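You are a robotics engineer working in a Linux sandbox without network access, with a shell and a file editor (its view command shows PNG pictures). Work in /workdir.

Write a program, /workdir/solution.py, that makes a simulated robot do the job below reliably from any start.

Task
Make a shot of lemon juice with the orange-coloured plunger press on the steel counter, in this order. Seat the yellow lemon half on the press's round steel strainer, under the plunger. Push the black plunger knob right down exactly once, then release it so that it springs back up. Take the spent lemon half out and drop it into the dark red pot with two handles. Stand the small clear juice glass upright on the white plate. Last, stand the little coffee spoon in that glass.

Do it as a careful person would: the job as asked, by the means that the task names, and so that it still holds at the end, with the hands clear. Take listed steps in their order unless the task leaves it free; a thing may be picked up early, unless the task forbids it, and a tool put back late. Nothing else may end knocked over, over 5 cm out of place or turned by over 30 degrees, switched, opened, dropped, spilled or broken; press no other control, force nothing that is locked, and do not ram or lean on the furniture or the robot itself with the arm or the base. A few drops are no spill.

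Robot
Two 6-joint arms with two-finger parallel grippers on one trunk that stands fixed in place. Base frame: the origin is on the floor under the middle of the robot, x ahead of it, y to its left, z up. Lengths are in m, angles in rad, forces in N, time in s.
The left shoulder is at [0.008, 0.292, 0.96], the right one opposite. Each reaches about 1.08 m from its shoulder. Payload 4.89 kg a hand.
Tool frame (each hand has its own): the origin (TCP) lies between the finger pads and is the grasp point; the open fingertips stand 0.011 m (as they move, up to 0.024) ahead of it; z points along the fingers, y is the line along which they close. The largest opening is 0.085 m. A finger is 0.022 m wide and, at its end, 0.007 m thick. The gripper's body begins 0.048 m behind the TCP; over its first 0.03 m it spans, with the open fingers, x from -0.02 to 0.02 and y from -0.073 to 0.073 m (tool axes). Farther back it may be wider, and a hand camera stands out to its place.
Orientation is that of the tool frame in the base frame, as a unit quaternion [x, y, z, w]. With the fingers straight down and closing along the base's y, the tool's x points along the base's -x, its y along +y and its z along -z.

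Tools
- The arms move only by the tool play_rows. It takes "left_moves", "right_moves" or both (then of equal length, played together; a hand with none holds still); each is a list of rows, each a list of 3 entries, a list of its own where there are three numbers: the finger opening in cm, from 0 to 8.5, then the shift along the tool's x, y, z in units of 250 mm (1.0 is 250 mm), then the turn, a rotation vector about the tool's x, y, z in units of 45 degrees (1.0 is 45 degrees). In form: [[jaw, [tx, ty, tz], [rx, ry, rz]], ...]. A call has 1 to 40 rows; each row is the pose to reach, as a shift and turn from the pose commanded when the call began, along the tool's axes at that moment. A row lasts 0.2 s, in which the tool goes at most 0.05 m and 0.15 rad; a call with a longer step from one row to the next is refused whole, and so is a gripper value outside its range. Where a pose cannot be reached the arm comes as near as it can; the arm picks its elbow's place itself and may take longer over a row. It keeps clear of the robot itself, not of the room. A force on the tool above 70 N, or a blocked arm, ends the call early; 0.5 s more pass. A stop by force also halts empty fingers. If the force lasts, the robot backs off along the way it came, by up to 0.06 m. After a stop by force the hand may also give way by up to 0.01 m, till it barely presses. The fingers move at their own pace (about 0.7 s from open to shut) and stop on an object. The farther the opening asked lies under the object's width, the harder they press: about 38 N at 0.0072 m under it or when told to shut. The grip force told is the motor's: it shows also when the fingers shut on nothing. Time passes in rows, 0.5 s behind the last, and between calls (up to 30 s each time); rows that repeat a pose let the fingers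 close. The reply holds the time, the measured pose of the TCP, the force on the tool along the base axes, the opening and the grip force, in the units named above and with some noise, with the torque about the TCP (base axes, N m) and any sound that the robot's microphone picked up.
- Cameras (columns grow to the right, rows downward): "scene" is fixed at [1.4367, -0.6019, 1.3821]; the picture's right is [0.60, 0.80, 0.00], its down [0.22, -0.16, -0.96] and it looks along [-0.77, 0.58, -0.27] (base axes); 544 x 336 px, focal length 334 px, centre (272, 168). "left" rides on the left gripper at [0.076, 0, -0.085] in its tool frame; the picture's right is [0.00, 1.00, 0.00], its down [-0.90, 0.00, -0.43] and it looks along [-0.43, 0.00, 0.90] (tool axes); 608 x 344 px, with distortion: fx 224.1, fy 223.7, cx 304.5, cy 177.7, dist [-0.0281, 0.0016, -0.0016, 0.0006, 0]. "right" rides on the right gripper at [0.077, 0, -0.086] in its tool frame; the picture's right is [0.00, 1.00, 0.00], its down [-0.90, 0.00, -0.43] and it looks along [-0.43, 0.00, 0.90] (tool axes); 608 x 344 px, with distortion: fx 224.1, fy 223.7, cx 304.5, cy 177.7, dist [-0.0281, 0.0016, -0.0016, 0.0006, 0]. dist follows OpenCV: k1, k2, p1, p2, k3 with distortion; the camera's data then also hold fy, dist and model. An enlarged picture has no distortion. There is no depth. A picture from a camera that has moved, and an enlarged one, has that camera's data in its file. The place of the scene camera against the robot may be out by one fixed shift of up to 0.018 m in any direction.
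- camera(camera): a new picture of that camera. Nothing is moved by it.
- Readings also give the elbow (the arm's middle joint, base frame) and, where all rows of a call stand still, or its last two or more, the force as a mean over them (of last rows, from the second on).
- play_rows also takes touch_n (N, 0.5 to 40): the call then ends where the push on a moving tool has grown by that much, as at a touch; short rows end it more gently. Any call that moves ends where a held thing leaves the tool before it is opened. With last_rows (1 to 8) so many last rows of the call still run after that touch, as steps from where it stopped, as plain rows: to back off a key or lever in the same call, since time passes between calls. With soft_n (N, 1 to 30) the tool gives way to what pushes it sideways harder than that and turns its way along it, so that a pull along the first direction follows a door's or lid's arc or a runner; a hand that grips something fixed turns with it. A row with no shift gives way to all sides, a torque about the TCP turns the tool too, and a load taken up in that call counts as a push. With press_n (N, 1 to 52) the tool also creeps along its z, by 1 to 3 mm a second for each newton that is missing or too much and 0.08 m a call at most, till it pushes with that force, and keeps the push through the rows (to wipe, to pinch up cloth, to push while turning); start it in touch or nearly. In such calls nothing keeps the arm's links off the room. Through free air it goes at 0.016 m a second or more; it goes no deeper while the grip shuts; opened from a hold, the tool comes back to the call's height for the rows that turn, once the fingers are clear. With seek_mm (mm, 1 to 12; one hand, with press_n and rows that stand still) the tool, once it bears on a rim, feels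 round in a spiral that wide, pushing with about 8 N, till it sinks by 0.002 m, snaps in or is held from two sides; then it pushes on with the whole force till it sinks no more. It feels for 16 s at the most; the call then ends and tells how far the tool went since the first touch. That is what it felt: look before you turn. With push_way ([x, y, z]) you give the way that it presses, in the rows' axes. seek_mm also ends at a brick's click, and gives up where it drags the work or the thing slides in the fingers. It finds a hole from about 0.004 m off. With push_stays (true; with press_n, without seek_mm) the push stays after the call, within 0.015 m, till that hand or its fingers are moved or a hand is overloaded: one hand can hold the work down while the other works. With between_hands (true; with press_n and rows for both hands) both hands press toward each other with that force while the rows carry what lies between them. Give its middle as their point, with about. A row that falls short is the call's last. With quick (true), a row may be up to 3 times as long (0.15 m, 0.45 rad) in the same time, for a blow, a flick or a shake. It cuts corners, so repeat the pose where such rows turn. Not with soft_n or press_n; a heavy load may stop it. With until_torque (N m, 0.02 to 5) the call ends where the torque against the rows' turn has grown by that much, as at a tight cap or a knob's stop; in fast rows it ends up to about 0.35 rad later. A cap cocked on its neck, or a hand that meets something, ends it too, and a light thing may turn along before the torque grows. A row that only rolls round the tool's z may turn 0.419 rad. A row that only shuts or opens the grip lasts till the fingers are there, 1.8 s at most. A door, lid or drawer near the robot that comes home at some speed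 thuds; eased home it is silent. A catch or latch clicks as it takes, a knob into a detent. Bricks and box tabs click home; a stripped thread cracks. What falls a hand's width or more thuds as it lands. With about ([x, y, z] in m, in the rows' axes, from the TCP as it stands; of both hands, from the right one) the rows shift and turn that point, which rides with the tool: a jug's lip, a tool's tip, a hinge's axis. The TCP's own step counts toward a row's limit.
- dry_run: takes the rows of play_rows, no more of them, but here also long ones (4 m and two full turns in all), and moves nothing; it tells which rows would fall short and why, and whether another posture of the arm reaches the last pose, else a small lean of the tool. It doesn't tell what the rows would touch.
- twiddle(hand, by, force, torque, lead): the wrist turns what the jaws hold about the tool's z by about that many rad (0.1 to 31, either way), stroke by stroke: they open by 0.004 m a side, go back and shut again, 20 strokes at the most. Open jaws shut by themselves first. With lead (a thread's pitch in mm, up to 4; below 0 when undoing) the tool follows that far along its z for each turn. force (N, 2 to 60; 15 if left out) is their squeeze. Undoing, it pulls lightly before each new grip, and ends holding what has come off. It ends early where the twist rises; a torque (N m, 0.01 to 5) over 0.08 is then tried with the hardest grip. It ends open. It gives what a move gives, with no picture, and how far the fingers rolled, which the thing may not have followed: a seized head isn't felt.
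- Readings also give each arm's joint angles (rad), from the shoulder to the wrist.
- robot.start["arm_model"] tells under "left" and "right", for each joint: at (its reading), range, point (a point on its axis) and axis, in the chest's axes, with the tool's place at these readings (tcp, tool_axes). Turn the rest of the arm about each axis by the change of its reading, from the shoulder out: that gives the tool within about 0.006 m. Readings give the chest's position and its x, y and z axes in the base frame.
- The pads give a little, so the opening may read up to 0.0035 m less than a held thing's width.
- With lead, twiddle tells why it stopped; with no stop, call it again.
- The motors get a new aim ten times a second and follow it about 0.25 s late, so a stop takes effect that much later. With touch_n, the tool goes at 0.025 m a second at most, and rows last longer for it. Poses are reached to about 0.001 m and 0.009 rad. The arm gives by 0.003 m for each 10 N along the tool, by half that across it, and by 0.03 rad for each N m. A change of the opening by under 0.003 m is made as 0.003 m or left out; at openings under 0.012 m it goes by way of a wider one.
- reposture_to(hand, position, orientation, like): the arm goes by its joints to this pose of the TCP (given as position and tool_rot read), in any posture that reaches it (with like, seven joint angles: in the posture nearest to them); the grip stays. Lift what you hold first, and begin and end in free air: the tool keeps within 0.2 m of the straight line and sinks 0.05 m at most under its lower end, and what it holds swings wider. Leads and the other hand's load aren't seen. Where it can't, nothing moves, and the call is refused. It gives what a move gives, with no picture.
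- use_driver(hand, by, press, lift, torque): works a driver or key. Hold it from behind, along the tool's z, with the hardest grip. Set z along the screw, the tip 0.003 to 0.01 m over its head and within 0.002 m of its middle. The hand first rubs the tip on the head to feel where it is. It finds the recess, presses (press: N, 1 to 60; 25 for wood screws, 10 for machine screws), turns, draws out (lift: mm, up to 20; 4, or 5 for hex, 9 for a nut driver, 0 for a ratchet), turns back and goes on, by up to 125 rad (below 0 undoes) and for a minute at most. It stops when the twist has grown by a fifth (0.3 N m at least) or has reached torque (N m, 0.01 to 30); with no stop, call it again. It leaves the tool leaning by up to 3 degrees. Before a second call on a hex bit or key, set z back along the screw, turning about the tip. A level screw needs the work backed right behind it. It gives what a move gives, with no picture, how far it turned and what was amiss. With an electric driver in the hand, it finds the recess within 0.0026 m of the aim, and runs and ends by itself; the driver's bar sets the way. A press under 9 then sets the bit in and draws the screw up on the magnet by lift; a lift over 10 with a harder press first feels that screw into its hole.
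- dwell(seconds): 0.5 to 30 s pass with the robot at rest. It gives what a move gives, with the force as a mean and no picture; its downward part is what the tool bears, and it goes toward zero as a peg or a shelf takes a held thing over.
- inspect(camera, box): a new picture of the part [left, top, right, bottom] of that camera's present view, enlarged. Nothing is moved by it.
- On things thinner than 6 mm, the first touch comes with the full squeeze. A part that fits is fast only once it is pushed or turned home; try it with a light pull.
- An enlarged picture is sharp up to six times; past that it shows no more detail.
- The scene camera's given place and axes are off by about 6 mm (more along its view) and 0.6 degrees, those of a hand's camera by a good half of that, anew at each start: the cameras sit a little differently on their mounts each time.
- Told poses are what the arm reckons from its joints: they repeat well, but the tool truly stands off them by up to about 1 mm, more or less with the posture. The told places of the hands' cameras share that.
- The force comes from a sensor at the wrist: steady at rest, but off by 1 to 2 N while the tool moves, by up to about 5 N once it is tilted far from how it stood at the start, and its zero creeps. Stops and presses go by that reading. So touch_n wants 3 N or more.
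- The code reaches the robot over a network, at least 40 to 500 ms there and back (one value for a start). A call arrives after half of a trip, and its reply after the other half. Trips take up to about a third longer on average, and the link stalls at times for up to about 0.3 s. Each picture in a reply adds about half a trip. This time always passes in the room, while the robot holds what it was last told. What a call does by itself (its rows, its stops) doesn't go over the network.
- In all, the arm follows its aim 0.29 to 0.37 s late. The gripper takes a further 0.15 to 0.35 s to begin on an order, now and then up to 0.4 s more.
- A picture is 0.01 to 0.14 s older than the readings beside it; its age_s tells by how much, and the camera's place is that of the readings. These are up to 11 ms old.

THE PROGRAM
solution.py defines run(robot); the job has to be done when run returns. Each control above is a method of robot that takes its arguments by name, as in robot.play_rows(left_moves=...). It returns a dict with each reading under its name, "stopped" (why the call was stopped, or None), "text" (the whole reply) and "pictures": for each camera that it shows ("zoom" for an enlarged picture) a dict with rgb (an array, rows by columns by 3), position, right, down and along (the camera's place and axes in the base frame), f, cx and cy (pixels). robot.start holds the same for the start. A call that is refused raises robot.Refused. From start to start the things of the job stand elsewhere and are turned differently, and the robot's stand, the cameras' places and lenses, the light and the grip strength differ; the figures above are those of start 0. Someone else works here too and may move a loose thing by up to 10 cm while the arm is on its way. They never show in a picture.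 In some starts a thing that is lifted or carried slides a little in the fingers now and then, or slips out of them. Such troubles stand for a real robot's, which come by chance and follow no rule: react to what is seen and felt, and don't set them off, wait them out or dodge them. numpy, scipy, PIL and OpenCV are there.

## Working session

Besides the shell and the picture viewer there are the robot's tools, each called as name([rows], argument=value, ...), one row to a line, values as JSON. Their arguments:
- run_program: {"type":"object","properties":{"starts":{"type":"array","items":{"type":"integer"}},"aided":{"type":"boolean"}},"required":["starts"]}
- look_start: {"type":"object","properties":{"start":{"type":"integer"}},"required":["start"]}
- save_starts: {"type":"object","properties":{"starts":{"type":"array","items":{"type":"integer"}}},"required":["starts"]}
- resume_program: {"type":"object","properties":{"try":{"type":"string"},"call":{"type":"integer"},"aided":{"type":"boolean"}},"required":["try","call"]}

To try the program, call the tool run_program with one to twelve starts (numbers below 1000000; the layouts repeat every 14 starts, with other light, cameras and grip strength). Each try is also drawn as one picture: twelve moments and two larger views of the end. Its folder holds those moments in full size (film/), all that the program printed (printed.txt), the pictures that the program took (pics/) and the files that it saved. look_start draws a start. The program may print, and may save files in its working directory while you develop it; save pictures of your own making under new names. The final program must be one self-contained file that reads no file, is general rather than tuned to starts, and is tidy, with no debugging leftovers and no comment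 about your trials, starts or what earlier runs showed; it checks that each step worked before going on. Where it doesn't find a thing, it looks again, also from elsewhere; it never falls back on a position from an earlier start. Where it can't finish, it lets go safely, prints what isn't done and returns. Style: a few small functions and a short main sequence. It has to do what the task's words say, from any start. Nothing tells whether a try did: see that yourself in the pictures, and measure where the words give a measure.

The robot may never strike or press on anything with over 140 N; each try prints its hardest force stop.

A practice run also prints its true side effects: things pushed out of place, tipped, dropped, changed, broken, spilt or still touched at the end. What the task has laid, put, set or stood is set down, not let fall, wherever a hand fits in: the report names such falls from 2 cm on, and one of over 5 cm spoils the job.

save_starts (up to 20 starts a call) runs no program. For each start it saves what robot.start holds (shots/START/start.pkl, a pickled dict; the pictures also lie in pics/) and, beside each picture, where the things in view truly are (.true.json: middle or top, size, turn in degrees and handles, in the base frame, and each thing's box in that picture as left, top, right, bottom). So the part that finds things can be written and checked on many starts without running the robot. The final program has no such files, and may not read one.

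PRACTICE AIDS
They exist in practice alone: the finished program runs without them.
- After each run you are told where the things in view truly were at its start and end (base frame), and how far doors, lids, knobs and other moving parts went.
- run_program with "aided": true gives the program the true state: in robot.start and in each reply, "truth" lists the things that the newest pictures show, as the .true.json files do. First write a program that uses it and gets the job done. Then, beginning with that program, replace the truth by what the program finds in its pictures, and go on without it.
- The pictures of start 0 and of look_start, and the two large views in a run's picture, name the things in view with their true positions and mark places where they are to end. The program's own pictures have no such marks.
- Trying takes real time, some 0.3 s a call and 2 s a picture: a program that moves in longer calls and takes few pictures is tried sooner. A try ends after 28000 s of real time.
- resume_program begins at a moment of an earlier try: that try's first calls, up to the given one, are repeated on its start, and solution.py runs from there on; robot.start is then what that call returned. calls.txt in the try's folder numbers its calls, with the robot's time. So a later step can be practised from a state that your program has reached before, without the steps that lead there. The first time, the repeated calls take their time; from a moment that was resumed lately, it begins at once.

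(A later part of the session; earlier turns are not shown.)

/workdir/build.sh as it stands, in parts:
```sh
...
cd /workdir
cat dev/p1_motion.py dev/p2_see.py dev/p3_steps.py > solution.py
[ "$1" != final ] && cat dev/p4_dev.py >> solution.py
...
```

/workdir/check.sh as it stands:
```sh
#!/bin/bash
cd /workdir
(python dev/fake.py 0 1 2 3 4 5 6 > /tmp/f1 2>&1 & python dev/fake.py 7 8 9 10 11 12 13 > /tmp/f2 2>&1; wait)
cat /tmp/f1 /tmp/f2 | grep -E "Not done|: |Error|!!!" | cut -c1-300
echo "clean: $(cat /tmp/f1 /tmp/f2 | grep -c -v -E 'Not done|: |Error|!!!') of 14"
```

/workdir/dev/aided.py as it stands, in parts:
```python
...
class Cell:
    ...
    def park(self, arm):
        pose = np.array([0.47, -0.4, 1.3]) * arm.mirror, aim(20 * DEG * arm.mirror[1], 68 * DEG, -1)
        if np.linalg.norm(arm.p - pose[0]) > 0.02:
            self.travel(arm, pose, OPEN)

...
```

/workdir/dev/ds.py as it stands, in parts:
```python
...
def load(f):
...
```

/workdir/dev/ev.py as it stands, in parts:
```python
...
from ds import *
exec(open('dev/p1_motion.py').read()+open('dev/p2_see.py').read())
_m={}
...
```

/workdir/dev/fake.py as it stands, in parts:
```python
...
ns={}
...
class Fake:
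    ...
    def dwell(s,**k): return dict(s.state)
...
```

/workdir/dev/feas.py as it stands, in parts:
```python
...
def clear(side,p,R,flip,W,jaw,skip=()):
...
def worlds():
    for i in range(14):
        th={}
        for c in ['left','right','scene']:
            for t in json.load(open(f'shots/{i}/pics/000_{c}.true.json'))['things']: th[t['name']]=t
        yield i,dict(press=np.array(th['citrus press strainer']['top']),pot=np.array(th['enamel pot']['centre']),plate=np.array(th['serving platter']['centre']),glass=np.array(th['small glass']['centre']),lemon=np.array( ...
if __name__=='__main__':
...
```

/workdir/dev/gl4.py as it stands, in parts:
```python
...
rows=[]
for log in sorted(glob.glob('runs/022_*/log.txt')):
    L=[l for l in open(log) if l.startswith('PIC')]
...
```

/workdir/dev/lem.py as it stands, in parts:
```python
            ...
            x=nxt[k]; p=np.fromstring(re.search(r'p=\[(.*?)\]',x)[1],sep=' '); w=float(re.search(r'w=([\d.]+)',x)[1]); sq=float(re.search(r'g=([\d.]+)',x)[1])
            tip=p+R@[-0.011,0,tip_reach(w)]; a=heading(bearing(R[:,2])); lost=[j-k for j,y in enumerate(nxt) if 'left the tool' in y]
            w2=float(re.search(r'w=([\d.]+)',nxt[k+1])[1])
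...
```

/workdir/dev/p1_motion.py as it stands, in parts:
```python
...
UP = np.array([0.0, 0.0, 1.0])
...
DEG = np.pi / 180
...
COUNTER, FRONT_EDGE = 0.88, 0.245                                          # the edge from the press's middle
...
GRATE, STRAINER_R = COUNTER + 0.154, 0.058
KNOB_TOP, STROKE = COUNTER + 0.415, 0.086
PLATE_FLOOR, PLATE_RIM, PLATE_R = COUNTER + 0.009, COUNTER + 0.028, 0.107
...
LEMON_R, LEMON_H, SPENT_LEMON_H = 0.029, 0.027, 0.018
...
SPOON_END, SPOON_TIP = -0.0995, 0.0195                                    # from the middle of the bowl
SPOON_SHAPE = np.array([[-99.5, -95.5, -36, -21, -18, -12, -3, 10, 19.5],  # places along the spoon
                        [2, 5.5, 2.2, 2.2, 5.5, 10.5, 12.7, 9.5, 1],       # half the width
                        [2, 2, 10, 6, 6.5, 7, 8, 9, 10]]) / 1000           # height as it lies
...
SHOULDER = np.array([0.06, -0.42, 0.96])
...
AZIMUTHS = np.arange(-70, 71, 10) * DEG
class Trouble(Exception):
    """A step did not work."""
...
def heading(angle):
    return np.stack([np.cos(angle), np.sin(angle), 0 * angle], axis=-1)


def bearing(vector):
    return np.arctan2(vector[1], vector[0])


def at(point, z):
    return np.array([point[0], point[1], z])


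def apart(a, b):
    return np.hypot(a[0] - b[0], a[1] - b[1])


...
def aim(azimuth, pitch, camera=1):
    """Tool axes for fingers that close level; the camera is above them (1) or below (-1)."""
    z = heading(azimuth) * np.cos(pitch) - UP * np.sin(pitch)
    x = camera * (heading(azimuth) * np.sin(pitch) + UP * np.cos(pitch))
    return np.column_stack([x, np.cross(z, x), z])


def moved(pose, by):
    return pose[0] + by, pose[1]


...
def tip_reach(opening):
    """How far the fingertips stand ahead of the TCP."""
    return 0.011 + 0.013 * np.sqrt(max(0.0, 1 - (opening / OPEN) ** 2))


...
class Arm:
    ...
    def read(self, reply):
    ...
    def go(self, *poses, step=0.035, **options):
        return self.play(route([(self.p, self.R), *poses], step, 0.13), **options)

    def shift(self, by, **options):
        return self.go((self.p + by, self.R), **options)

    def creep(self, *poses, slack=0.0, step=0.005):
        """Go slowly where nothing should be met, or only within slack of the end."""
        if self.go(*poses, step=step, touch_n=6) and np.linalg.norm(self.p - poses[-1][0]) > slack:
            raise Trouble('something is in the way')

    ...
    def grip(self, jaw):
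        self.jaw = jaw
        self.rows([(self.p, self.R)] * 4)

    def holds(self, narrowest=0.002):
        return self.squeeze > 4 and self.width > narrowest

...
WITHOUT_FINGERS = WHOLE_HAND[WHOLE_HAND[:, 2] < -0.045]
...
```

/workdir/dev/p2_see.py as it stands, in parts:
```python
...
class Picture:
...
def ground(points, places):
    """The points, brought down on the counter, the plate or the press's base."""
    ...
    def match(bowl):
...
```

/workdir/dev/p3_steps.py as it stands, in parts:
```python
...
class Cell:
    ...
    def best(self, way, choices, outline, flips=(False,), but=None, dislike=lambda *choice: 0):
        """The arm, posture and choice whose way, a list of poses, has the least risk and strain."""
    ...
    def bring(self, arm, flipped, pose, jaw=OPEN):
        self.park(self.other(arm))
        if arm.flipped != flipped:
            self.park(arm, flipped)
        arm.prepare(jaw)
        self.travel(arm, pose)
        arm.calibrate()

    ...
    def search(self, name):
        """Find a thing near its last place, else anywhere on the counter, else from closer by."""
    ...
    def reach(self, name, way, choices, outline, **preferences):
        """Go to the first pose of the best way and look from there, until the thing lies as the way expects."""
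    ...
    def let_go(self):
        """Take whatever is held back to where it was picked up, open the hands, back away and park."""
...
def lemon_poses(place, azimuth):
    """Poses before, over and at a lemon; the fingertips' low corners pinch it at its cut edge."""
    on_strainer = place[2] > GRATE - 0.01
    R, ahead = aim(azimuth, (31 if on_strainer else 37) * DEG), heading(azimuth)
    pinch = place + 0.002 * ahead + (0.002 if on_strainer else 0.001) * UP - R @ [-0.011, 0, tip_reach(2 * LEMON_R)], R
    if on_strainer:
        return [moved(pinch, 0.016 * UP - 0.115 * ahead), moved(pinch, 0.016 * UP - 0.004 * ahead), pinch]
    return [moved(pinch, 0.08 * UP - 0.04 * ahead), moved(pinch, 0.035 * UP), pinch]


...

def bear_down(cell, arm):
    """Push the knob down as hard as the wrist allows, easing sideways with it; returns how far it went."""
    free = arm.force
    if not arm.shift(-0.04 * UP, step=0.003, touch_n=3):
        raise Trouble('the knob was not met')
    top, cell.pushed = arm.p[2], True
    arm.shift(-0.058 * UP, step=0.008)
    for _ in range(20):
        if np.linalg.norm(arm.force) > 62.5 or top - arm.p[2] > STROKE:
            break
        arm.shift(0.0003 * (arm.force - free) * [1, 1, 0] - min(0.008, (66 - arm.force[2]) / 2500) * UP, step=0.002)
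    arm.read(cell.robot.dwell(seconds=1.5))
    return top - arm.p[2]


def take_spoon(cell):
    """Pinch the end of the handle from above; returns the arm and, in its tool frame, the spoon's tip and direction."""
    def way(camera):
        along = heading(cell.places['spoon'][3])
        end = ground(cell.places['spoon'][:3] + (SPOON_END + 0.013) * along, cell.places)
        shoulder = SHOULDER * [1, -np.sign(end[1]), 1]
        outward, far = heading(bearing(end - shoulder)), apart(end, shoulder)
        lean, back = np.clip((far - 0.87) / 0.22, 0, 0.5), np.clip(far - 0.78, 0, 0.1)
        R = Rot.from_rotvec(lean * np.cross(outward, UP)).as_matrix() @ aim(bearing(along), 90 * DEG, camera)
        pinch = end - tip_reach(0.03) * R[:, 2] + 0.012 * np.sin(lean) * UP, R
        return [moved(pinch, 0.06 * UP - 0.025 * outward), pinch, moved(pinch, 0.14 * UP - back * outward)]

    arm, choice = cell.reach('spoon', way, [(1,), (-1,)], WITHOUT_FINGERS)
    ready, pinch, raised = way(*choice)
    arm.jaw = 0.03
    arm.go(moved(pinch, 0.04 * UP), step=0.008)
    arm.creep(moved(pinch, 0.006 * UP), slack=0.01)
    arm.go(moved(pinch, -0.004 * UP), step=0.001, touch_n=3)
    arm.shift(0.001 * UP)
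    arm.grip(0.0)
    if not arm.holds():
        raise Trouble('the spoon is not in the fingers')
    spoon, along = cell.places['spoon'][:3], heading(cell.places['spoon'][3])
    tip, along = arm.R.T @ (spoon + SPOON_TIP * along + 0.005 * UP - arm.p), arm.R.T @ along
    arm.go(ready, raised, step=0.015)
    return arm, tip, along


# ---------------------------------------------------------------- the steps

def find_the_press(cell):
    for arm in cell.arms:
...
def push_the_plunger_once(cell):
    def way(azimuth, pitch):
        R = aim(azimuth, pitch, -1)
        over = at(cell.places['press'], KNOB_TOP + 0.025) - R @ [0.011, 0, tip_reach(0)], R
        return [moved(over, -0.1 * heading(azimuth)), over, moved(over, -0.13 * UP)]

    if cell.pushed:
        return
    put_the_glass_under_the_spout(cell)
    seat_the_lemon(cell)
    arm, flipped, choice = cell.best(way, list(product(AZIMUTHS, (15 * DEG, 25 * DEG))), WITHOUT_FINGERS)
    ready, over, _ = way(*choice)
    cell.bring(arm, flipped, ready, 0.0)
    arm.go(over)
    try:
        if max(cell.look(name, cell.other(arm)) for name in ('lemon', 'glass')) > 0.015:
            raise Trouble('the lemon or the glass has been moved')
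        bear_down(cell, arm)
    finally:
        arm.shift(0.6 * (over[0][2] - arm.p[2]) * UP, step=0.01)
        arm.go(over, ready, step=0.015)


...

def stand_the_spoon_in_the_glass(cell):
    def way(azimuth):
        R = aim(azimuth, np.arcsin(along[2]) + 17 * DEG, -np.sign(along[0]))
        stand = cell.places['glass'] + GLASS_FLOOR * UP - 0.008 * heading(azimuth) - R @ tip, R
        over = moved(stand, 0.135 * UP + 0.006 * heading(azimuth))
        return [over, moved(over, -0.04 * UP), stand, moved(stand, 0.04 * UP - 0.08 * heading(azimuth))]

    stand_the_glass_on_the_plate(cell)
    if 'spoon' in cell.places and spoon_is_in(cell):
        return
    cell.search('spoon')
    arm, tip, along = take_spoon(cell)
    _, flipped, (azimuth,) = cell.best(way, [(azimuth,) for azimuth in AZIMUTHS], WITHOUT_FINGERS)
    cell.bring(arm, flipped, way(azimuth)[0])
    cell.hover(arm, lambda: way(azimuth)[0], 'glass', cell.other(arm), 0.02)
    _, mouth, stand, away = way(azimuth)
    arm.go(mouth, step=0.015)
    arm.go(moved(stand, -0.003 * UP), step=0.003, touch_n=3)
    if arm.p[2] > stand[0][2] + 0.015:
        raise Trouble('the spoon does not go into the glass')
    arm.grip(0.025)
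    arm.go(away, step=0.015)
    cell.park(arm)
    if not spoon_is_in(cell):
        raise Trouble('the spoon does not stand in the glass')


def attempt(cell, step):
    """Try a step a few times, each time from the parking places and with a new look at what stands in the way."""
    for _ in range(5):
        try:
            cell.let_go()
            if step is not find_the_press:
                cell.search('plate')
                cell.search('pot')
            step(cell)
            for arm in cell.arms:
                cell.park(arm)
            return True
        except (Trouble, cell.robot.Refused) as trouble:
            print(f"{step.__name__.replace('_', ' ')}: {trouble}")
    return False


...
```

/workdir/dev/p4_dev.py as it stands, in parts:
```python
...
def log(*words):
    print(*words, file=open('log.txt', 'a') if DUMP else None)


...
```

```bash
cd /workdir && python - <<'EOF'
s=open('dev/p3_steps.py').read()
a=s.index('def take_spoon(cell):'); b=s.index('# ---------------------------------------------------------------- the steps')
s=s[:a]+'''def take_spoon(cell):
    """Pinch the end of the handle from above; returns the arm and, in its tool frame, the spoon's tip and direction."""
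    def way(camera, tilt):
        along = heading(cell.places['spoon'][3])
        end = ground(cell.places['spoon'][:3] + (SPOON_END + 0.013) * along, cell.places)
        shoulder = SHOULDER * [1, -np.sign(end[1]), 1]
        outward, far = heading(bearing(end - shoulder)), apart(end, shoulder)
        lean, back = np.clip((far - 0.87) / 0.22, 0, 0.5), np.clip(far - 0.78, 0, 0.1)
        R = Rot.from_rotvec(lean * np.cross(outward, UP)).as_matrix() @ aim(bearing(along), 90 * DEG - tilt, camera)
        pinch = end - tip_reach(0.022) * R[:, 2] + 0.012 * np.hypot(*R[:2, 2]) * UP, R
        height = 0.12 if apart(end, cell.places['glass']) < 0.13 else 0.06
        return [moved(pinch, height * UP - 0.025 * outward), moved(pinch, 0.04 * UP), pinch, moved(pinch, 0.14 * UP - back * outward)]

    choices = list(product((1, -1), np.arange(-30, 46, 15) * DEG))
    arm, choice = cell.reach('spoon', way, choices, WITHOUT_FINGERS, dislike=lambda _, tilt: 6 * abs(tilt))
    ready, over, pinch, raised = way(*choice)
    arm.grip(0.022)
    arm.go(over, step=0.015)
    arm.creep(moved(pinch, 0.006 * UP), slack=0.01)
    arm.go(moved(pinch, -0.004 * UP), step=0.001, touch_n=3)
    arm.shift(0.001 * UP)
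    arm.grip(0.0)
    if not arm.holds():
        raise Trouble('the spoon is not in the fingers')
    spoon, along = cell.places['spoon'][:3], heading(cell.places['spoon'][3])
    tip, along = arm.R.T @ (spoon + SPOON_TIP * along + 0.005 * UP - arm.p), arm.R.T @ along
    arm.go(over, ready, raised, step=0.015)
    return arm, tip, along


'''+s[b:]
s=s.replace("_, flipped, (azimuth,) = cell.best(way, [(azimuth,) for azimuth in AZIMUTHS], WITHOUT_FINGERS)",
"_, flipped, (azimuth,) = cell.best(way, [(azimuth,) for azimuth in AZIMUTHS], WITHOUT_FINGERS, flips=(False, True))")
old=s[s.index("    on_strainer = place[2] > GRATE - 0.01"):s.index("    if on_strainer:")]
s=s.replace(old,'''    on_strainer = place[2] > GRATE - 0.01
    pitch, beyond, above = (31 * DEG, 0.0035, 0.002) if on_strainer else (37 * DEG, 0.002, 0.001)
    R, ahead = aim(azimuth, pitch), heading(azimuth)
    pinch = place + beyond * ahead + above * UP - R @ [-0.011, 0, tip_reach(2 * LEMON_R)], R
''')
a=s.index('def bear_down(cell, arm):'); b=s.index('def take_spoon(cell):')
s=s[:a]+'''def bear_down(cell, arm, bottom):
    """Push the knob down, easing sideways with it, until the hand is at the bottom or bears as much as the wrist allows."""
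    free = arm.force
    if not arm.shift(-0.04 * UP, step=0.003, touch_n=3):
        raise Trouble('the knob was not met')
    cell.pushed = True
    arm.shift(-0.058 * UP, step=0.008)
    for _ in range(20):
        if np.linalg.norm(arm.force) > 62.5 or arm.p[2] < bottom:
            break
        further = min(0.008, (66 - arm.force[2]) / 2500, 0.002 + 2 * (arm.p[2] - bottom))
        arm.shift(0.0003 * (arm.force - free) * [1, 1, 0] - further * UP, step=0.002)
    arm.read(cell.robot.dwell(seconds=1.5))


'''+s[b:]
s=s.replace("        bear_down(cell, arm)\n","        bear_down(cell, arm, over[0][2] - 0.025 - STROKE)\n")
s=s.replace("cell.best(way, list(product(AZIMUTHS, (15 * DEG, 25 * DEG))), WITHOUT_FINGERS)","cell.best(way, [(azimuth,) for azimuth in AZIMUTHS], WITHOUT_FINGERS)")
s=s.replace("""    def way(azimuth, pitch):
        R = aim(azimuth, pitch, -1)""","""    def way(azimuth):
        R = aim(azimuth, 15 * DEG, -1)""")
open('dev/p3_steps.py','w').write(s)
s=open('dev/p1_motion.py').read()
s=s.replace("KNOB_TOP, STROKE = COUNTER + 0.415, 0.086","KNOB_TOP, STROKE = COUNTER + 0.415, 0.077                                  # the stroke that presses the lemon flat")
open('dev/p1_motion.py','w').write(s)
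EOF
cat dev/fake.py
```

```text
"""Kinematic stand-in for the robot: checks plans offline with the true places."""
import sys, pickle, json, numpy as np, io, contextlib, time, os, re
from scipy.spatial.transform import Rotation as Rot
ns={}
exec(''.join(open(f'/workdir/dev/{f}.py').read() for f in ('p1_motion','p2_see','p3_steps','p4_dev')),ns)
ns['DUMP']=False
class Pic:
    def __init__(s,*a): s.eye=np.zeros(3)
def finder(name):
    def find(picture,spot,reach,places):
        t=ns['true_place'](name); return (2 if np.abs(t[:2]-spot[:2]).max()<reach else 0),t
    return find
ns.update(Picture=Pic,camera_shift=lambda p:(1,np.zeros(3)),FINDERS={n:finder(n) for n in ns['NAMES']},find_press=finder('press'),has_juice=lambda *a:True,handle_shows=lambda *a:float(ns['TRUTH']['coffee spoon'].get('tilt',0)>45))
class Fake:
    class Refused(Exception): pass
    def __init__(s,i,jit=None):
        s.start=pickle.load(open(f'/workdir/shots/{i}/start.pkl','rb'))
        th={}
        for c in ['left','right','scene']:
            for t in json.load(open(f'/workdir/shots/{i}/pics/000_{c}.true.json'))['things']: th[t['name']]=t
        if jit: jit(th)
        s.th=th; s.start['truth']=list(th.values()); s.state=dict(s.start); s.k={a:ns['Arm'](s,a) for a in ('left','right')}; s.t=0; s.held=None; s.pics=0
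    def put(s,side,p,R,q):
        a=s.k[side]; a.p,a.R,a.q=p,R,q; a.flipped=bool(q[4]<0)
        s.state.update({side+'_position':a.p,side+'_tool_rot':Rot.from_matrix(a.R).as_quat(),side+'_joint angles':np.insert(a.q,2,0),'t':s.t})
    def reposture_to(s,hand,position,orientation,like):
        s.t+=3.4; s.put(hand,np.array(position),Rot.from_quat(orientation).as_matrix(),np.delete(like,2)); return dict(s.state)
    def play_rows(s,left_moves=None,right_moves=None,**kw):
        side='left' if left_moves else 'right'; a=s.k[side]; p0,R0=a.p,a.R; stopped=None
        for j,t,r in (left_moves or right_moves):
            p=p0+R0@np.array(t)*.25; R=R0@Rot.from_rotvec(np.array(r)*np.pi/4).as_matrix()
            assert np.linalg.norm(p-a.p)<=0.05 and Rot.from_matrix(a.R.T@R).magnitude()<=0.15
            q=a.inverse((p,R),a.flipped)
            if q is None: print('!!!unreachable',p.round(3)); q=a.q
            s.t+=max(.2,np.linalg.norm(p-a.p)/0.025*('touch_n' in kw)); s.put(side,p,R,q)
            if 'touch_n' in kw and j==0 and 1.29<p[2]<1.312: stopped='as much as was asked'; break
            if kw.get('touch_n')==4 and p[2]<0.955: stopped='as much as was asked'; break
        s.t+=.8
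        if j<5 and s.held is None and s.state[side+'_gripper_width']>j/100+0.005:
            for n,w in (('small glass',0.059),('lemon half',0.052),('coffee spoon',0.011)):
                if np.linalg.norm(s.th[n]['centre']-a.p)<0.055 and j/100<w and s.held is None: s.held=n,w,a.R.T@(s.th[n]['centre']-a.p),side
        if s.held and s.held[3]==side:
            n,w,d,_=s.held; c=a.p+a.R@d; t=s.th[n]; dz=c[2]-t['centre'][2]
            s.th[n]=dict(t,centre=c.round(4).tolist(),foot_top_z=[z+dz for z in t['foot_top_z']],tilt=60 if n=='coffee spoon' else 0)
            if j/100>w: s.held=None
        mine=s.held and s.held[3]==side
        s.state.update({side+'_gripper_width':s.held[1] if mine else j/100,side+'_grasp_force':20 if mine else 0})
        return dict(s.state,text='',stopped=stopped)
    def inspect(s,**k): s.pics+=1; return dict(pictures={'zoom':None},truth=list(s.th.values()))
    def dwell(s,**k): return dict(s.state)
os.makedirs('/tmp/fk',exist_ok=True); os.chdir('/tmp/fk')
def go(i,jit=None):
    f=Fake(i,jit); buf=io.StringIO(); t0=time.time(); ns['TRUTH'].clear()
    try:
        with contextlib.redirect_stdout(buf): ns['run'](f)
    except Exception as e:
        import traceback; traceback.print_exc()
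    out=''
    for l in buf.getvalue().split('\n'):
        if l.startswith('=='): out+=' |'
        elif l and not l.startswith(('  t=','PIC','align')): out+=' '+re.sub(r' +',' ',l.replace('plan ','').replace('gaps ','').replace('right','R').replace('left','L').replace(' False','').replace(' True','f').replace('0.0','.0'))
    print(i,'cpu',round(time.time()-t0),'t',round(f.t),'pics',f.pics,out)
if __name__=='__main__':
    for i in map(int,sys.argv[1:]): go(i)
```

```bash
cd /workdir && cat > dev/fake_spoon.py <<'EOF'
"""Plans for a spoon that lies near the glass."""
import sys; sys.path.insert(0,'/workdir/dev')
from fake import *
rng=np.random.default_rng(int(sys.argv[1])); bad=0; N=int(sys.argv[2])
for k in range(N):
    i=int(rng.integers(14)); info={}
    def jit(th):
        pl=np.array(th['serving platter']['centre']); pr=np.array(th['citrus press strainer']['top'])
        th['small glass'].update(centre=[pl[0],pl[1],0.939],foot_top_z=[0.889,0.989])
        while True:
            c=pl[:2]+rng.uniform(-.15,.15,2); yaw=rng.uniform(-np.pi,np.pi); pts=c+np.linspace(-.06,.06,13)[:,None]*ns['heading'](yaw)[:2]
            if np.linalg.norm(pts-pl[:2],axis=1).min()>0.033 and np.linalg.norm(pts-pr[:2],axis=1).min()>0.09 and pts[:,0].min()>pr[0]-0.235: break
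        z=ns['ground'](np.r_[pts[10],0],{'plate':pl})[2]
        th['coffee spoon'].update(centre=[*c,z+.005],yaw=np.degrees(yaw),foot_top_z=[z,z+.01])
        e=pts[1]-pl[:2]; info.update(along=round(e@ns['heading'](yaw)[:2]*1000),across=round(e@ns['heading'](yaw+np.pi/2)[:2]*1000),press=round(np.linalg.norm(pts[1]-pr[:2])*1000),yaw=round(np.degrees(yaw)))
    f=Fake(i,jit); ns['TRUTH'].clear(); ns['TRUTH'].update(f.th); buf=io.StringIO()
    with contextlib.redirect_stdout(buf):
        cell=ns['Cell'](f)
        for n in ('press','plate','pot','glass'): cell.places[n]=ns['true_place'](n)
        try:
            for a in cell.arms: cell.park(a)
            ns['stand_the_spoon_in_the_glass'](cell); res='ok'
        except ns['Trouble'] as t: res=str(t); bad+=1
    plans=[re.sub(r' +',' ',l[5:]) for l in buf.getvalue().split('\n') if l.startswith(('plan','!!!'))]
    if res!='ok' or not re.search(r' 0\]',plans[0]) or 'True' in plans[-1]: print(i,info,res,plans)
print('failed',bad,'of',N)
EOF
(python dev/fake_spoon.py 1 40 > /tmp/s1 2>&1 & python dev/fake_spoon.py 2 40 > /tmp/s2 2>&1; wait); cat /tmp/s1 /tmp/s2 | cut -c1-220
```

```text
6 {'along': -212, 'across': 58, 'press': 412, 'yaw': 162} there is no clear way to reach it ['right False [57 0] gaps 0.036 0.046']
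7 {'along': -44, 'across': 61, 'press': 312, 'yaw': 118} the spoon is not in the fingers ['right False [57 15] gaps 0.007 0.128']
5 {'along': 0, 'across': -35, 'press': 205, 'yaw': -132} there is no clear way to reach it []
9 {'along': -178, 'across': -24, 'press': 378, 'yaw': 115} there is no clear way to reach it []
3 {'along': 29, 'across': 69, 'press': 256, 'yaw': 142} there is no clear way to reach it ['right False [ 57 -30] gaps 0.019 0.145']
0 {'along': -79, 'across': -45, 'press': 312, 'yaw': 81} the spoon does not stand in the glass ['right False [57 0] gaps 0.015 0.124', 'right False [10] gaps 0.023 0.109']
9 {'along': -106, 'across': 84, 'press': 100, 'yaw': -57} ok ['right False [ 57 -15] gaps -0.003 0.059', 'right True [60] gaps -0.001 0.083']
12 {'along': 70, 'across': -38, 'press': 328, 'yaw': -45} the spoon is not in the fingers ['right False [-57 0] gaps 0.012 0.121']
10 {'along': -86, 'across': 41, 'press': 153, 'yaw': -16} the spoon is not in the fingers ['right False [-57 0] gaps 0.022 0.068']
3 {'along': -25, 'across': -107, 'press': 262, 'yaw': -67} the spoon is not in the fingers ['right False [-57 15] gaps 0.007 0.128']
13 {'along': -5, 'across': 52, 'press': 177, 'yaw': 8} the spoon is not in the fingers ['right False [-57 45] gaps 0.005 0.091']
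13 {'along': -8, 'across': 50, 'press': 267, 'yaw': 159} there is no clear way to reach it []
6 {'along': -56, 'across': -109, 'press': 295, 'yaw': 110} ok ['right False [57 15] gaps 0.01 0.093', 'right False [-10] gaps 0.028 0.119']
10 {'along': -22, 'across': -84, 'press': 142, 'yaw': -170} there is no clear way to reach it ['right False [ 57 -30] gaps -0.004 0.02']
8 {'along': -60, 'across': -40, 'press': 282, 'yaw': -8} the spoon is not in the fingers ['right False [57 15] gaps 0.023 0.13']
10 {'along': -23, 'across': 79, 'press': 143, 'yaw': 11} the spoon is not in the fingers ['right False [-57 15] gaps 0.005 0.107']
failed 14 of 40
4 {'along': -19, 'across': -34, 'press': 253, 'yaw': 168} there is no clear way to reach it []
7 {'along': -41, 'across': 63, 'press': 193, 'yaw': -113} ok ['right False [57 15] gaps 0.005 0.03', 'right False [0] gaps 0.029 0.141']
4 {'along': 65, 'across': -22, 'press': 222, 'yaw': 99} the spoon does not stand in the glass ['right False [-57 0] gaps 0.007 0.111', 'right False [0] gaps 0.024 0.064']
9 {'along': -76, 'across': -120, 'press': 291, 'yaw': 119} the spoon cannot be found ['left False [ 0 57] gaps 0.127 0.272', 'left False [-20 57] gaps 0.036 0.193', 'left False [ 0 57] gaps 0.142 0.261', 'left False [ 0 
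6 {'along': 0, 'across': -56, 'press': 342, 'yaw': 8} the spoon is not in the fingers ['right False [-57 45] gaps -0.0 0.105']
7 {'along': 59, 'across': -50, 'press': 171, 'yaw': 121} the spoon does not stand in the glass ['right False [-57 0] gaps 0.01 0.072', 'right False [20] gaps 0.027 0.116']
9 {'along': -50, 'across': 84, 'press': 238, 'yaw': -109} there is no clear way to reach it []
13 {'along': 2, 'across': -86, 'press': 197, 'yaw': -139} there is no clear way to reach it []
2 {'along': -26, 'across': 34, 'press': 208, 'yaw': 2} the spoon does not stand in the glass ['right False [-57 30] gaps 0.008 0.128', 'right False [10] gaps 0.047 0.177']
3 {'along': 42, 'across': -104, 'press': 103, 'yaw': 166} there is no clear way to reach it ['right False [ 57 -30] gaps 0.006 0.095']
1 {'along': -157, 'across': 120, 'press': 376, 'yaw': 172} there is no clear way to reach it ['right False [ 57 -30] gaps 0.022 0.08']
6 {'along': 75, 'across': 31, 'press': 356, 'yaw': -88} the spoon is not in the fingers ['right False [-57 0] gaps 0.013 0.119']
0 {'along': -54, 'across': 38, 'press': 313, 'yaw': 110} the spoon does not stand in the glass ['right False [57 15] gaps 0.016 0.126', 'right False [10] gaps 0.031 0.144']
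8 {'along': -62, 'across': -97, 'press': 213, 'yaw': 105} ok ['right False [57 15] gaps 0.009 0.094', 'right False [10] gaps 0.024 0.129']
6 {'along': -183, 'across': -60, 'press': 277, 'yaw': 168} there is no clear way to reach it ['right False [57 0] gaps -0.003 0.021']
7 {'along': 41, 'across': 47, 'press': 251, 'yaw': -87} ok ['right False [-57 -15] gaps 0.011 0.12', 'right True [0] gaps 0.02 0.116']
1 {'along': -25, 'across': -152, 'press': 338, 'yaw': 51} the spoon cannot be found ['left False [ 0 57] gaps 0.127 0.272', 'left False [20 57] gaps 0.015 0.168', 'left False [ 0 57] gaps 0.142 0.261', 'left False [ 0 57
13 {'along': -45, 'across': -72, 'press': 142, 'yaw': -149} there is no clear way to reach it []
10 {'along': -53, 'across': 141, 'press': 320, 'yaw': -125} there is no clear way to reach it []
10 {'along': -48, 'across': -76, 'press': 193, 'yaw': -74} the spoon is not in the fingers ['right False [-57 15] gaps 0.011 0.04']
3 {'along': -47, 'across': 53, 'press': 165, 'yaw': -2} the spoon is not in the fingers ['right False [-57 15] gaps 0.01 0.105']
12 {'along': -71, 'across': 100, 'press': 300, 'yaw': -153} there is no clear way to reach it []
10 {'along': -139, 'across': 36, 'press': 363, 'yaw': 108} ok ['right False [-57 0] gaps 0.044 0.128', 'right True [10] gaps 0.006 0.123']
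9 {'along': -115, 'across': 58, 'press': 138, 'yaw': -85} there is no clear way to reach it []
8 {'along': 25, 'across': -147, 'press': 284, 'yaw': 36} the spoon is not in the fingers ['right False [-57 0] gaps 0.024 0.106']
failed 21 of 40
```

```bash
cd /workdir && cat > /tmp/c.py <<'EOF'
import sys,glob,re; sys.path.insert(0,'dev')
from ev import *
n=0
for r in sorted(glob.glob('runs/02[01245]_*')):
    try: L=open(r+'/log.txt').read()
    except: continue
    if '== stand_the_spoon' not in L: continue
    n+=1
    part=L[L.index('== stand_the_spoon'):].split('\n')
    for i,l in enumerate(part):
        if 'left the tool' in l:
            nxt=[m for m in (re.match(r'PIC (\d+) (spoon|stood)',x) for x in part[i:]) if m]; prv=[m for m in (re.match(r'PIC (\d+) (spoon)',x) for x in part[:i]) if m]
            a=load(f'{r}/{int(prv[-1][1]):03d}_spoon.pkl'); b=load(f'{r}/{int(nxt[0][1]):03d}_{nxt[0][2]}.pkl')
            t0=float(re.search(r't=([\d.]+)',[x for x in part[:i] if re.search(r'g=[01]\.\d ',x)][-1])[1])
            print(r[5:],'after %.1fs'%(float(re.search(r't=([\d.]+)',l)[1])-t0),re.search(r'p=\[.*?\]',l)[0],'from',a['truth']['coffee spoon']['centre'],a['truth']['coffee spoon']['yaw'],'to',b['truth']['coffee spoon']['centre'],b['truth']['coffee spoon']['yaw'],b['truth']['coffee spoon']['tilt'],'glass',b['truth']['small glass']['centre'][:2])
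print(n)
EOF
python /tmp/c.py
```

```text
021_start36 after 9.2s p=[ 0.8835 -0.1407  1.0886] from [0.862, -0.283, 0.885] -80.0 to [0.834, -0.212, 0.885] -4.0 0 glass [0.851, -0.086]
021_start38 after 6.3s p=[ 0.7765 -0.5262  1.0628] from [0.894, -0.508, 0.885] 38.0 to [0.805, -0.492, 0.885] 46.0 0 glass [0.977, -0.226]
025_start68 after 4.1s p=[ 0.9243 -0.518   0.9556] from [0.95, -0.474, 0.885] 89.0 to [0.946, -0.476, 0.885] 95.0 0 glass [0.818, -0.155]
025_start69 after 4.0s p=[ 0.9054 -0.3412  0.9391] from [0.901, -0.381, 0.885] -116.0 to [0.897, -0.381, 0.885] -115.0 0 glass [0.835, -0.106]
025_start71 after 3.9s p=[ 0.7423 -0.4709  0.9633] from [0.721, -0.457, 0.885] 160.0 to [0.715, -0.457, 0.885] 163.0 0 glass [0.791, -0.162]
025_start74 after 8.0s p=[ 0.7997 -0.2255  1.0529] from [0.776, -0.296, 0.885] 32.0 to [0.768, -0.08, 0.894] -102.0 0 glass [0.732, -0.077]
35
```

```bash
cd /workdir && sed -i 's/np.arange(-30, 46, 15) \* DEG/np.arange(-15, 46, 15) * DEG/' dev/p3_steps.py && python - <<'EOF'
s=open('dev/fake.py').read()
s=s.replace("if np.linalg.norm(s.th[n]['centre']-a.p)<0.055 and j/100<w and s.held is None:","if np.linalg.norm(s.th[n]['centre']-a.p)<(0.075 if j==0 else 0.055) and j/100<w and s.held is None and (j==0)==(w<0.02) and j!=2.2:")
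open('dev/fake.py','w').write(s)
EOF
(python dev/fake_spoon.py 1 40 > /tmp/s1 2>&1 & python dev/fake_spoon.py 2 40 > /tmp/s2 2>&1; wait); cat /tmp/s1 /tmp/s2 | grep -v "} ok" | cut -c1-190; ./check.sh
```

```text
6 {'along': -212, 'across': 58, 'press': 412, 'yaw': 162} there is no clear way to reach it ['right False [57 0] gaps 0.036 0.046']
5 {'along': 0, 'across': -35, 'press': 205, 'yaw': -132} there is no clear way to reach it []
9 {'along': -178, 'across': -24, 'press': 378, 'yaw': 115} there is no clear way to reach it []
3 {'along': 29, 'across': 69, 'press': 256, 'yaw': 142} there is no clear way to reach it ['right False [ 57 -15] gaps -0.001 0.128']
13 {'along': -8, 'across': 50, 'press': 267, 'yaw': 159} there is no clear way to reach it []
10 {'along': -22, 'across': -84, 'press': 142, 'yaw': -170} there is no clear way to reach it []
failed 6 of 40
4 {'along': -19, 'across': -34, 'press': 253, 'yaw': 168} there is no clear way to reach it []
9 {'along': -76, 'across': -120, 'press': 291, 'yaw': 119} the spoon cannot be found ['left False [ 0 57] gaps 0.127 0.272', 'left False [-20 57] gaps 0.036 0.193', 'left False [ 0 57] gaps 
9 {'along': -50, 'across': 84, 'press': 238, 'yaw': -109} there is no clear way to reach it []
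13 {'along': 2, 'across': -86, 'press': 197, 'yaw': -139} there is no clear way to reach it []
3 {'along': 42, 'across': -104, 'press': 103, 'yaw': 166} there is no clear way to reach it ['right False [ 57 -15] gaps -0.003 0.044']
1 {'along': -157, 'across': 120, 'press': 376, 'yaw': 172} there is no clear way to reach it ['right False [ 57 -15] gaps -0.004 0.042']
6 {'along': -183, 'across': -60, 'press': 277, 'yaw': 168} there is no clear way to reach it ['right False [57 0] gaps -0.003 0.021']
1 {'along': -25, 'across': -152, 'press': 338, 'yaw': 51} the spoon cannot be found ['left False [ 0 57] gaps 0.127 0.272', 'left False [20 57] gaps 0.015 0.168', 'left False [ 0 57] gaps 0.
13 {'along': -45, 'across': -72, 'press': 142, 'yaw': -149} there is no clear way to reach it []
10 {'along': -53, 'across': 141, 'press': 320, 'yaw': -125} there is no clear way to reach it []
12 {'along': -71, 'across': 100, 'press': 300, 'yaw': -153} there is no clear way to reach it []
9 {'along': -115, 'across': 58, 'press': 138, 'yaw': -85} there is no clear way to reach it []
failed 12 of 40
clean: 14 of 14
```

```bash
cd /workdir && cat > /tmp/c.py <<'EOF'
import sys,glob,re; sys.path.insert(0,'dev')
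from ev import *
n=0
for r in sorted(glob.glob('runs/02[01245]_*')):
    try: L=open(r+'/log.txt').read()
    except: continue
    if '== seat' not in L or r.endswith('76'): continue
    n+=1
    part=L[L.index('== seat'):L.index('== stand_the_glass') if '== stand_the_glass' in L else None].split('\n')
    for i,l in enumerate(part):
        if l.startswith('=='): step=l[3:7]
        if 'left the tool' in l:
            nxt=[m for m in (re.match(r'PIC (\d+) (lemon)',x) for x in part[i:]) if m]; prv=[m for m in (re.match(r'PIC (\d+) (lemon)',x) for x in part[:i]) if m]
            if not nxt: print(r,step,'no look'); continue
            a=load(f'{r}/{int(prv[-1][1]):03d}_lemon.pkl'); b=load(f'{r}/{int(nxt[0][1]):03d}_{nxt[0][2]}.pkl')
            t0=float(re.search(r't=([\d.]+)',[x for x in part[:i] if re.search(r'g=[01]\.\d ',x)][-1])[1])
            print(r[5:],step,'after %.1fs'%(float(re.search(r't=([\d.]+)',l)[1])-t0),re.search(r'p=\[.*?\]',l)[0],'from',a['truth']['lemon half']['centre'],'to',b['truth']['lemon half']['centre'],'tilt',b['truth']['lemon half']['tilt'],'press',b['truth']['citrus press strainer']['top'][:2])
print(n)
EOF
python /tmp/c.py
```

```text
021_start28 seat after 7.1s p=[ 0.7283 -0.1604  0.9966] from [0.744, -0.207, 0.902] to [0.737, -0.189, 0.902] tilt 0 press [0.88, 0.04]
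021_start36 drop after 5.0s p=[0.8881 0.0911 1.0718] from [0.982, 0.09, 1.045] to [0.964, 0.092, 1.045] tilt 0 press [0.98, 0.09]
021_start37 drop after 4.6s p=[0.8197 0.0418 1.0713] from [0.834, 0.041, 1.042] to [0.834, 0.042, 1.042] tilt 0 press [0.83, 0.04]
022_start41 drop after 8.3s p=[0.9627 0.3802 1.0673] from [0.931, 0.09, 1.047] to [0.917, 0.36, 0.898] tilt 0 press [0.93, 0.09]
022_start44 drop after 3.7s p=[ 0.8635 -0.0556  1.0711] from [0.881, -0.061, 1.042] to [0.884, -0.06, 1.042] tilt 0 press [0.88, -0.06]
022_start44 drop after 7.6s p=[0.8421 0.1025 1.0701] from [0.884, -0.06, 1.042] to [0.831, 0.065, 0.888] tilt 0 press [0.88, -0.06]
022_start45 drop after 4.9s p=[0.7436 0.0069 1.0721] from [0.834, -0.008, 1.046] to [0.812, -0.008, 1.046] tilt 0 press [0.83, -0.01]
024_start52 seat after 5.2s p=[ 1.0145 -0.2209  0.9368] from [1.021, -0.218, 0.902] to [1.022, -0.218, 0.902] tilt 0 press [0.93, -0.01]
025_start68 drop after 1.4s p=[0.916  0.0983 1.0719] from [0.932, 0.089, 1.042] to [0.929, 0.09, 1.042] tilt 0 press [0.93, 0.09]
39
```

```bash
cd /workdir && python - <<'EOF'
s=open('dev/p3_steps.py').read()
a=s.index('def take_spoon(cell):'); b=s.index('# ---------------------------------------------------------------- the steps')
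s=s[:a]+'''def take_spoon(cell):
    """Pinch the end of the handle from above, or else the bowl; returns the arm and, in its tool frame, the tip and direction."""
    def way(camera, tilt, part):
        along = heading(cell.places['spoon'][3])
        spot = ground(cell.places['spoon'][:3] + part * along, cell.places)
        shoulder = SHOULDER * [1, -np.sign(spot[1]), 1]
        outward, far = heading(bearing(spot - shoulder)), apart(spot, shoulder)
        lean, back = np.clip((far - 0.87) / 0.22, 0, 0.5), np.clip(far - 0.78, 0, 0.1)
        R = Rot.from_rotvec(lean * np.cross(outward, UP)).as_matrix() @ aim(bearing(along), 90 * DEG - tilt, camera)
        pinch = spot - tip_reach(0.02) * R[:, 2] + 0.012 * np.hypot(*R[:2, 2]) * UP, R
        height = 0.12 if apart(spot, cell.places['glass']) < 0.13 else 0.06
        return [moved(pinch, height * UP - 0.025 * outward), moved(pinch, 0.04 * UP), pinch, moved(pinch, 0.14 * UP - back * outward)]

    choices = list(product((1, -1), np.arange(-30, 31, 15) * DEG, (SPOON_END + 0.013, 0)))
    arm, choice = cell.reach('spoon', way, choices, WITHOUT_FINGERS, dislike=lambda _, tilt, part: 6 * abs(tilt) + 5 * (part == 0))
    ready, over, pinch, raised = way(*choice)
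    arm.grip(0.012 + 2 * np.interp(choice[2], *SPOON_SHAPE[:2]))
    arm.go(over, step=0.015)
    arm.creep(moved(pinch, 0.006 * UP), slack=0.01)
    arm.go(moved(pinch, -0.004 * UP), step=0.001, touch_n=3)
    arm.shift(0.001 * UP)
    arm.grip(0.0)
    if not arm.holds():
        raise Trouble('the spoon is not in the fingers')
    spoon, along = cell.places['spoon'][:3], heading(cell.places['spoon'][3])
    tip, along = arm.R.T @ (spoon + SPOON_TIP * along + 0.005 * UP - arm.p), arm.R.T @ along
    arm.go(over, ready, raised, step=0.015)
    return arm, tip, along


def lay_spoon_in_the_clear(cell, tip, along):
    """Lay the held spoon across the counter in front of the press."""
    def way(side):
        R = aim(side * 90 * DEG, np.arccos(along[2]), np.sign(along[0]))
        lying = at(cell.places['press'], COUNTER) + [-0.17, 0.06 * side, 0] - R @ tip, R
        return [moved(lying, 0.12 * UP), lying]

    arm, flipped, (side,) = cell.best(way, [(1,), (-1,)], WITHOUT_FINGERS)
    above, lying = way(side)
    cell.bring(arm, flipped, above)
    arm.go(lying, step=0.004, touch_n=3)
    arm.grip(0.04)
    arm.go(above, step=0.02)


'''+s[b:]
s=s.replace("""    _, flipped, (azimuth,) = cell.best(way, [(azimuth,) for azimuth in AZIMUTHS], WITHOUT_FINGERS, flips=(False, True))
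""","""    try:
        _, flipped, (azimuth,) = cell.best(way, [(azimuth,) for azimuth in AZIMUTHS if tip @ along > 0.09], WITHOUT_FINGERS)
    except Trouble:
        lay_spoon_in_the_clear(cell, tip, along)
        raise Trouble('the spoon has to be taken another way') from None
""")
s=s.replace("    for _ in range(5):\n        try:\n            cell.let_go()","    for _ in range(7):\n        try:\n            cell.let_go()")
open('dev/p3_steps.py','w').write(s)

s=open('dev/fake.py').read()
s=s.replace("s.held=n,w,a.R.T@(s.th[n]['centre']-a.p),side","s.held=n,w,a.R.T@(s.th[n]['centre']-a.p),side; s.dir=a.R.T@ns['heading'](np.radians(s.th[n]['yaw']))")
s=s.replace("tilt=60 if n=='coffee spoon' else 0)","tilt=np.degrees(np.arcsin(abs((a.R@s.dir)[2]))),yaw=np.degrees(ns['bearing'](a.R@s.dir)))")
open('dev/fake.py','w').write(s)
s=open('dev/fake_spoon.py').read()
s=s.replace("ns['stand_the_spoon_in_the_glass'](cell); res='ok'","res='ok' if ns['attempt'](cell,ns['stand_the_spoon_in_the_glass']) else 'FAILED'; bad+=res!='ok'")
s=s.replace("if l.startswith(('plan','!!!'))]","if l.startswith(('plan','!!!','stand'))][:5]").replace("if res!='ok' or not re.search(r' 0\\]',plans[0]) or 'True' in plans[-1]","if len(plans)!=2")
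s=s.replace("pts[:,0].min()>pr[0]-0.235","pts[:,0].min()>pr[0]-0.235 and pts[:,0].max()<pr[0]+0.15")
open('dev/fake_spoon.py','w').write(s)
EOF
(python dev/fake_spoon.py 1 40 > /tmp/s1 2>&1 & python dev/fake_spoon.py 2 40 > /tmp/s2 2>&1; wait); cat /tmp/s1 /tmp/s2 | sed 's/ the spoon in the glass//g; s/False //g; s/gaps //g; s/there is no clear way to reach it/NOWAY/g; s/the spoon has to be taken another way/AGAIN/g' | cut -c1-260
```

```text
6 {'along': -212, 'across': 58, 'press': 412, 'yaw': 162} ok ['right [57 0 -5] 0.036 0.046', 'right [-57] 0.037 0.082', ': AGAIN', 'right [57 0 -5] 0.04 0.076', 'right [-10] 0.019 0.074']
5 {'along': 0, 'across': -35, 'press': 205, 'yaw': -132} ok ['right [57 0 0] 0.019 0.132', 'right [-57] 0.04 0.077', ': AGAIN', 'right [57 0 -5] 0.042 0.078', 'right [0] 0.019 0.084']
9 {'along': -39, 'across': 67, 'press': 277, 'yaw': -177} ok ['right [ 57 -15 0] 0.018 0.14', 'right [-57] 0.047 0.104', ': AGAIN', 'left [57 0 -5] 0.019 0.078', 'left [57] 0.042 0.078']
7 {'along': -16, 'across': -71, 'press': 186, 'yaw': 121} ok ['right [57 0 0] 0.013 0.05', 'right [-57] 0.031 0.077', ': AGAIN', 'right [57 0 -5] 0.042 0.078', 'right [0] 0.018 0.108']
13 {'along': 18, 'across': 66, 'press': 256, 'yaw': 110} ok ['left [ 57 -30 -5] 0.008 0.117', 'left [57] 0.039 0.093', ': AGAIN', 'left [57 0 -5] 0.042 0.078', 'left [-30] 0.019 0.048']
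3 {'along': 38, 'across': -83, 'press': 252, 'yaw': 32} ok ['right [-57 0 0] 0.012 0.046', 'right [57] 0.039 0.072', ': AGAIN', 'right [-57 0 -5] 0.042 0.078', 'right [-20] 0.019 0.04']
10 {'along': -47, 'across': -49, 'press': 156, 'yaw': -109} FAILED ['right [ 57 -15 0] 0.011 0.128', 'right [-57] 0.047 0.107', ': AGAIN', 'left [-57 0 -5] 0.042 0.078', 'left [-57] 0.042 0.078']
4 {'along': 1, 'across': 94, 'press': 305, 'yaw': 71} ok ['left [-57 -30 -5] -0.001 0.085', 'left [57] 0.039 0.093', ': AGAIN', 'left [57 0 -5] 0.042 0.078', 'left [-30] 0.019 0.048']
9 {'along': -24, 'across': -81, 'press': 196, 'yaw': -67} ok ['right [-57 0 0] 0.014 0.09', 'right [-57] 0.041 0.077', ': AGAIN', 'left [57 0 -5] 0.019 0.078', 'left [57] 0.042 0.078']
12 {'along': -7, 'across': -158, 'press': 218, 'yaw': 105} ok ['right [-57 0 0] 0.005 0.028', 'right [-57] 0.039 0.073', ': AGAIN', 'left [-57 0 -5] 0.044 0.08', 'left [-10] 0.019 0.05']
8 {'along': -103, 'across': -64, 'press': 174, 'yaw': 150} FAILED [': NOWAY', ': NOWAY', ': NOWAY', ': NOWAY', ': NOWAY']
10 {'along': -7, 'across': -89, 'press': 201, 'yaw': -97} FAILED ['right [57 0 0] 0.032 0.122', 'right [-57] 0.041 0.077', ': AGAIN', 'left [-57 0 -5] 0.042 0.078', 'left [-57] 0.042 0.078']
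failed 3 of 40
4 {'along': -19, 'across': -34, 'press': 253, 'yaw': 168} ok ['right [-57 0 0] 0.01 0.118', 'right [-57] 0.041 0.077', ': AGAIN', 'left [-57 0 -5] 0.042 0.078', 'left [-10] 0.019 0.05']
9 {'along': -5, 'across': 73, 'press': 270, 'yaw': -144} ok ['right [57 0 0] 0.029 0.066', 'right [-57] 0.041 0.077', ': AGAIN', 'left [57 0 -5] 0.019 0.078', 'left [57] 0.042 0.078']
5 {'along': 21, 'across': -34, 'press': 208, 'yaw': 42} ok ['right [-57 -30 -5] 0.01 0.015', 'right [-57] 0.039 0.093', ': AGAIN', 'right [57 0 -5] 0.042 0.078', 'right [0] 0.019 0.084']
0 {'along': -18, 'across': 47, 'press': 270, 'yaw': -162} ok ['right [-57 0 0] 0.015 0.124', 'right [-57] 0.041 0.077', ': AGAIN', 'left [-57 0 -5] 0.042 0.078', 'left [-50] 0.019 0.048']
9 {'along': -99, 'across': -67, 'press': 163, 'yaw': -157} FAILED [': NOWAY', ': NOWAY', ': NOWAY', ': NOWAY', ': NOWAY']
13 {'along': -183, 'across': -48, 'press': 119, 'yaw': -161} ok ['right [57 0 0] 0.003 0.083', 'right [-57] 0.031 0.103', ': AGAIN', 'left [-57 0 -5] 0.042 0.078', 'left [0] 0.019 0.05']
12 {'along': -190, 'across': 44, 'press': 205, 'yaw': -149} ok ['right [-57 0 -5] 0.024 0.014', 'right [-57] 0.037 0.072', ': AGAIN', 'left [-57 0 -5] 0.045 0.081', 'left [-10] 0.019 0.05']
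1 {'along': -7, 'across': -108, 'press': 262, 'yaw': 77} FAILED [': NOWAY', ': NOWAY', ': NOWAY', ': NOWAY', ': NOWAY']
1 {'along': -45, 'across': -72, 'press': 118, 'yaw': -149} ok ['right [ 57 -15 0] 0.011 0.134', 'right [-57] 0.047 0.104', ': AGAIN', 'left [-57 0 -5] 0.042 0.078', 'left [0] 0.019 0.027']
6 {'along': -161, 'across': -130, 'press': 149, 'yaw': -175} ok ['right [57 0 -5] 0.014 0.054', 'right [-57] 0.038 0.077', ': AGAIN', 'right [57 0 -5] 0.042 0.078', 'right [-10] 0.019 0.074']
9 {'along': -2, 'across': 44, 'press': 226, 'yaw': 141} ok ['right [57 0 0] 0.021 0.069', 'right [-57] 0.041 0.077', ': AGAIN', 'left [57 0 -5] 0.019 0.078', 'left [57] 0.042 0.078']
3 {'along': -4, 'across': 52, 'press': 216, 'yaw': 84} ok ['right [-57 0 0] 0.02 0.038', 'right [-57] 0.041 0.077', ': AGAIN', 'left [-57 0 -5] 0.042 0.078', 'left [-10] 0.019 0.039']
failed 2 of 40
```

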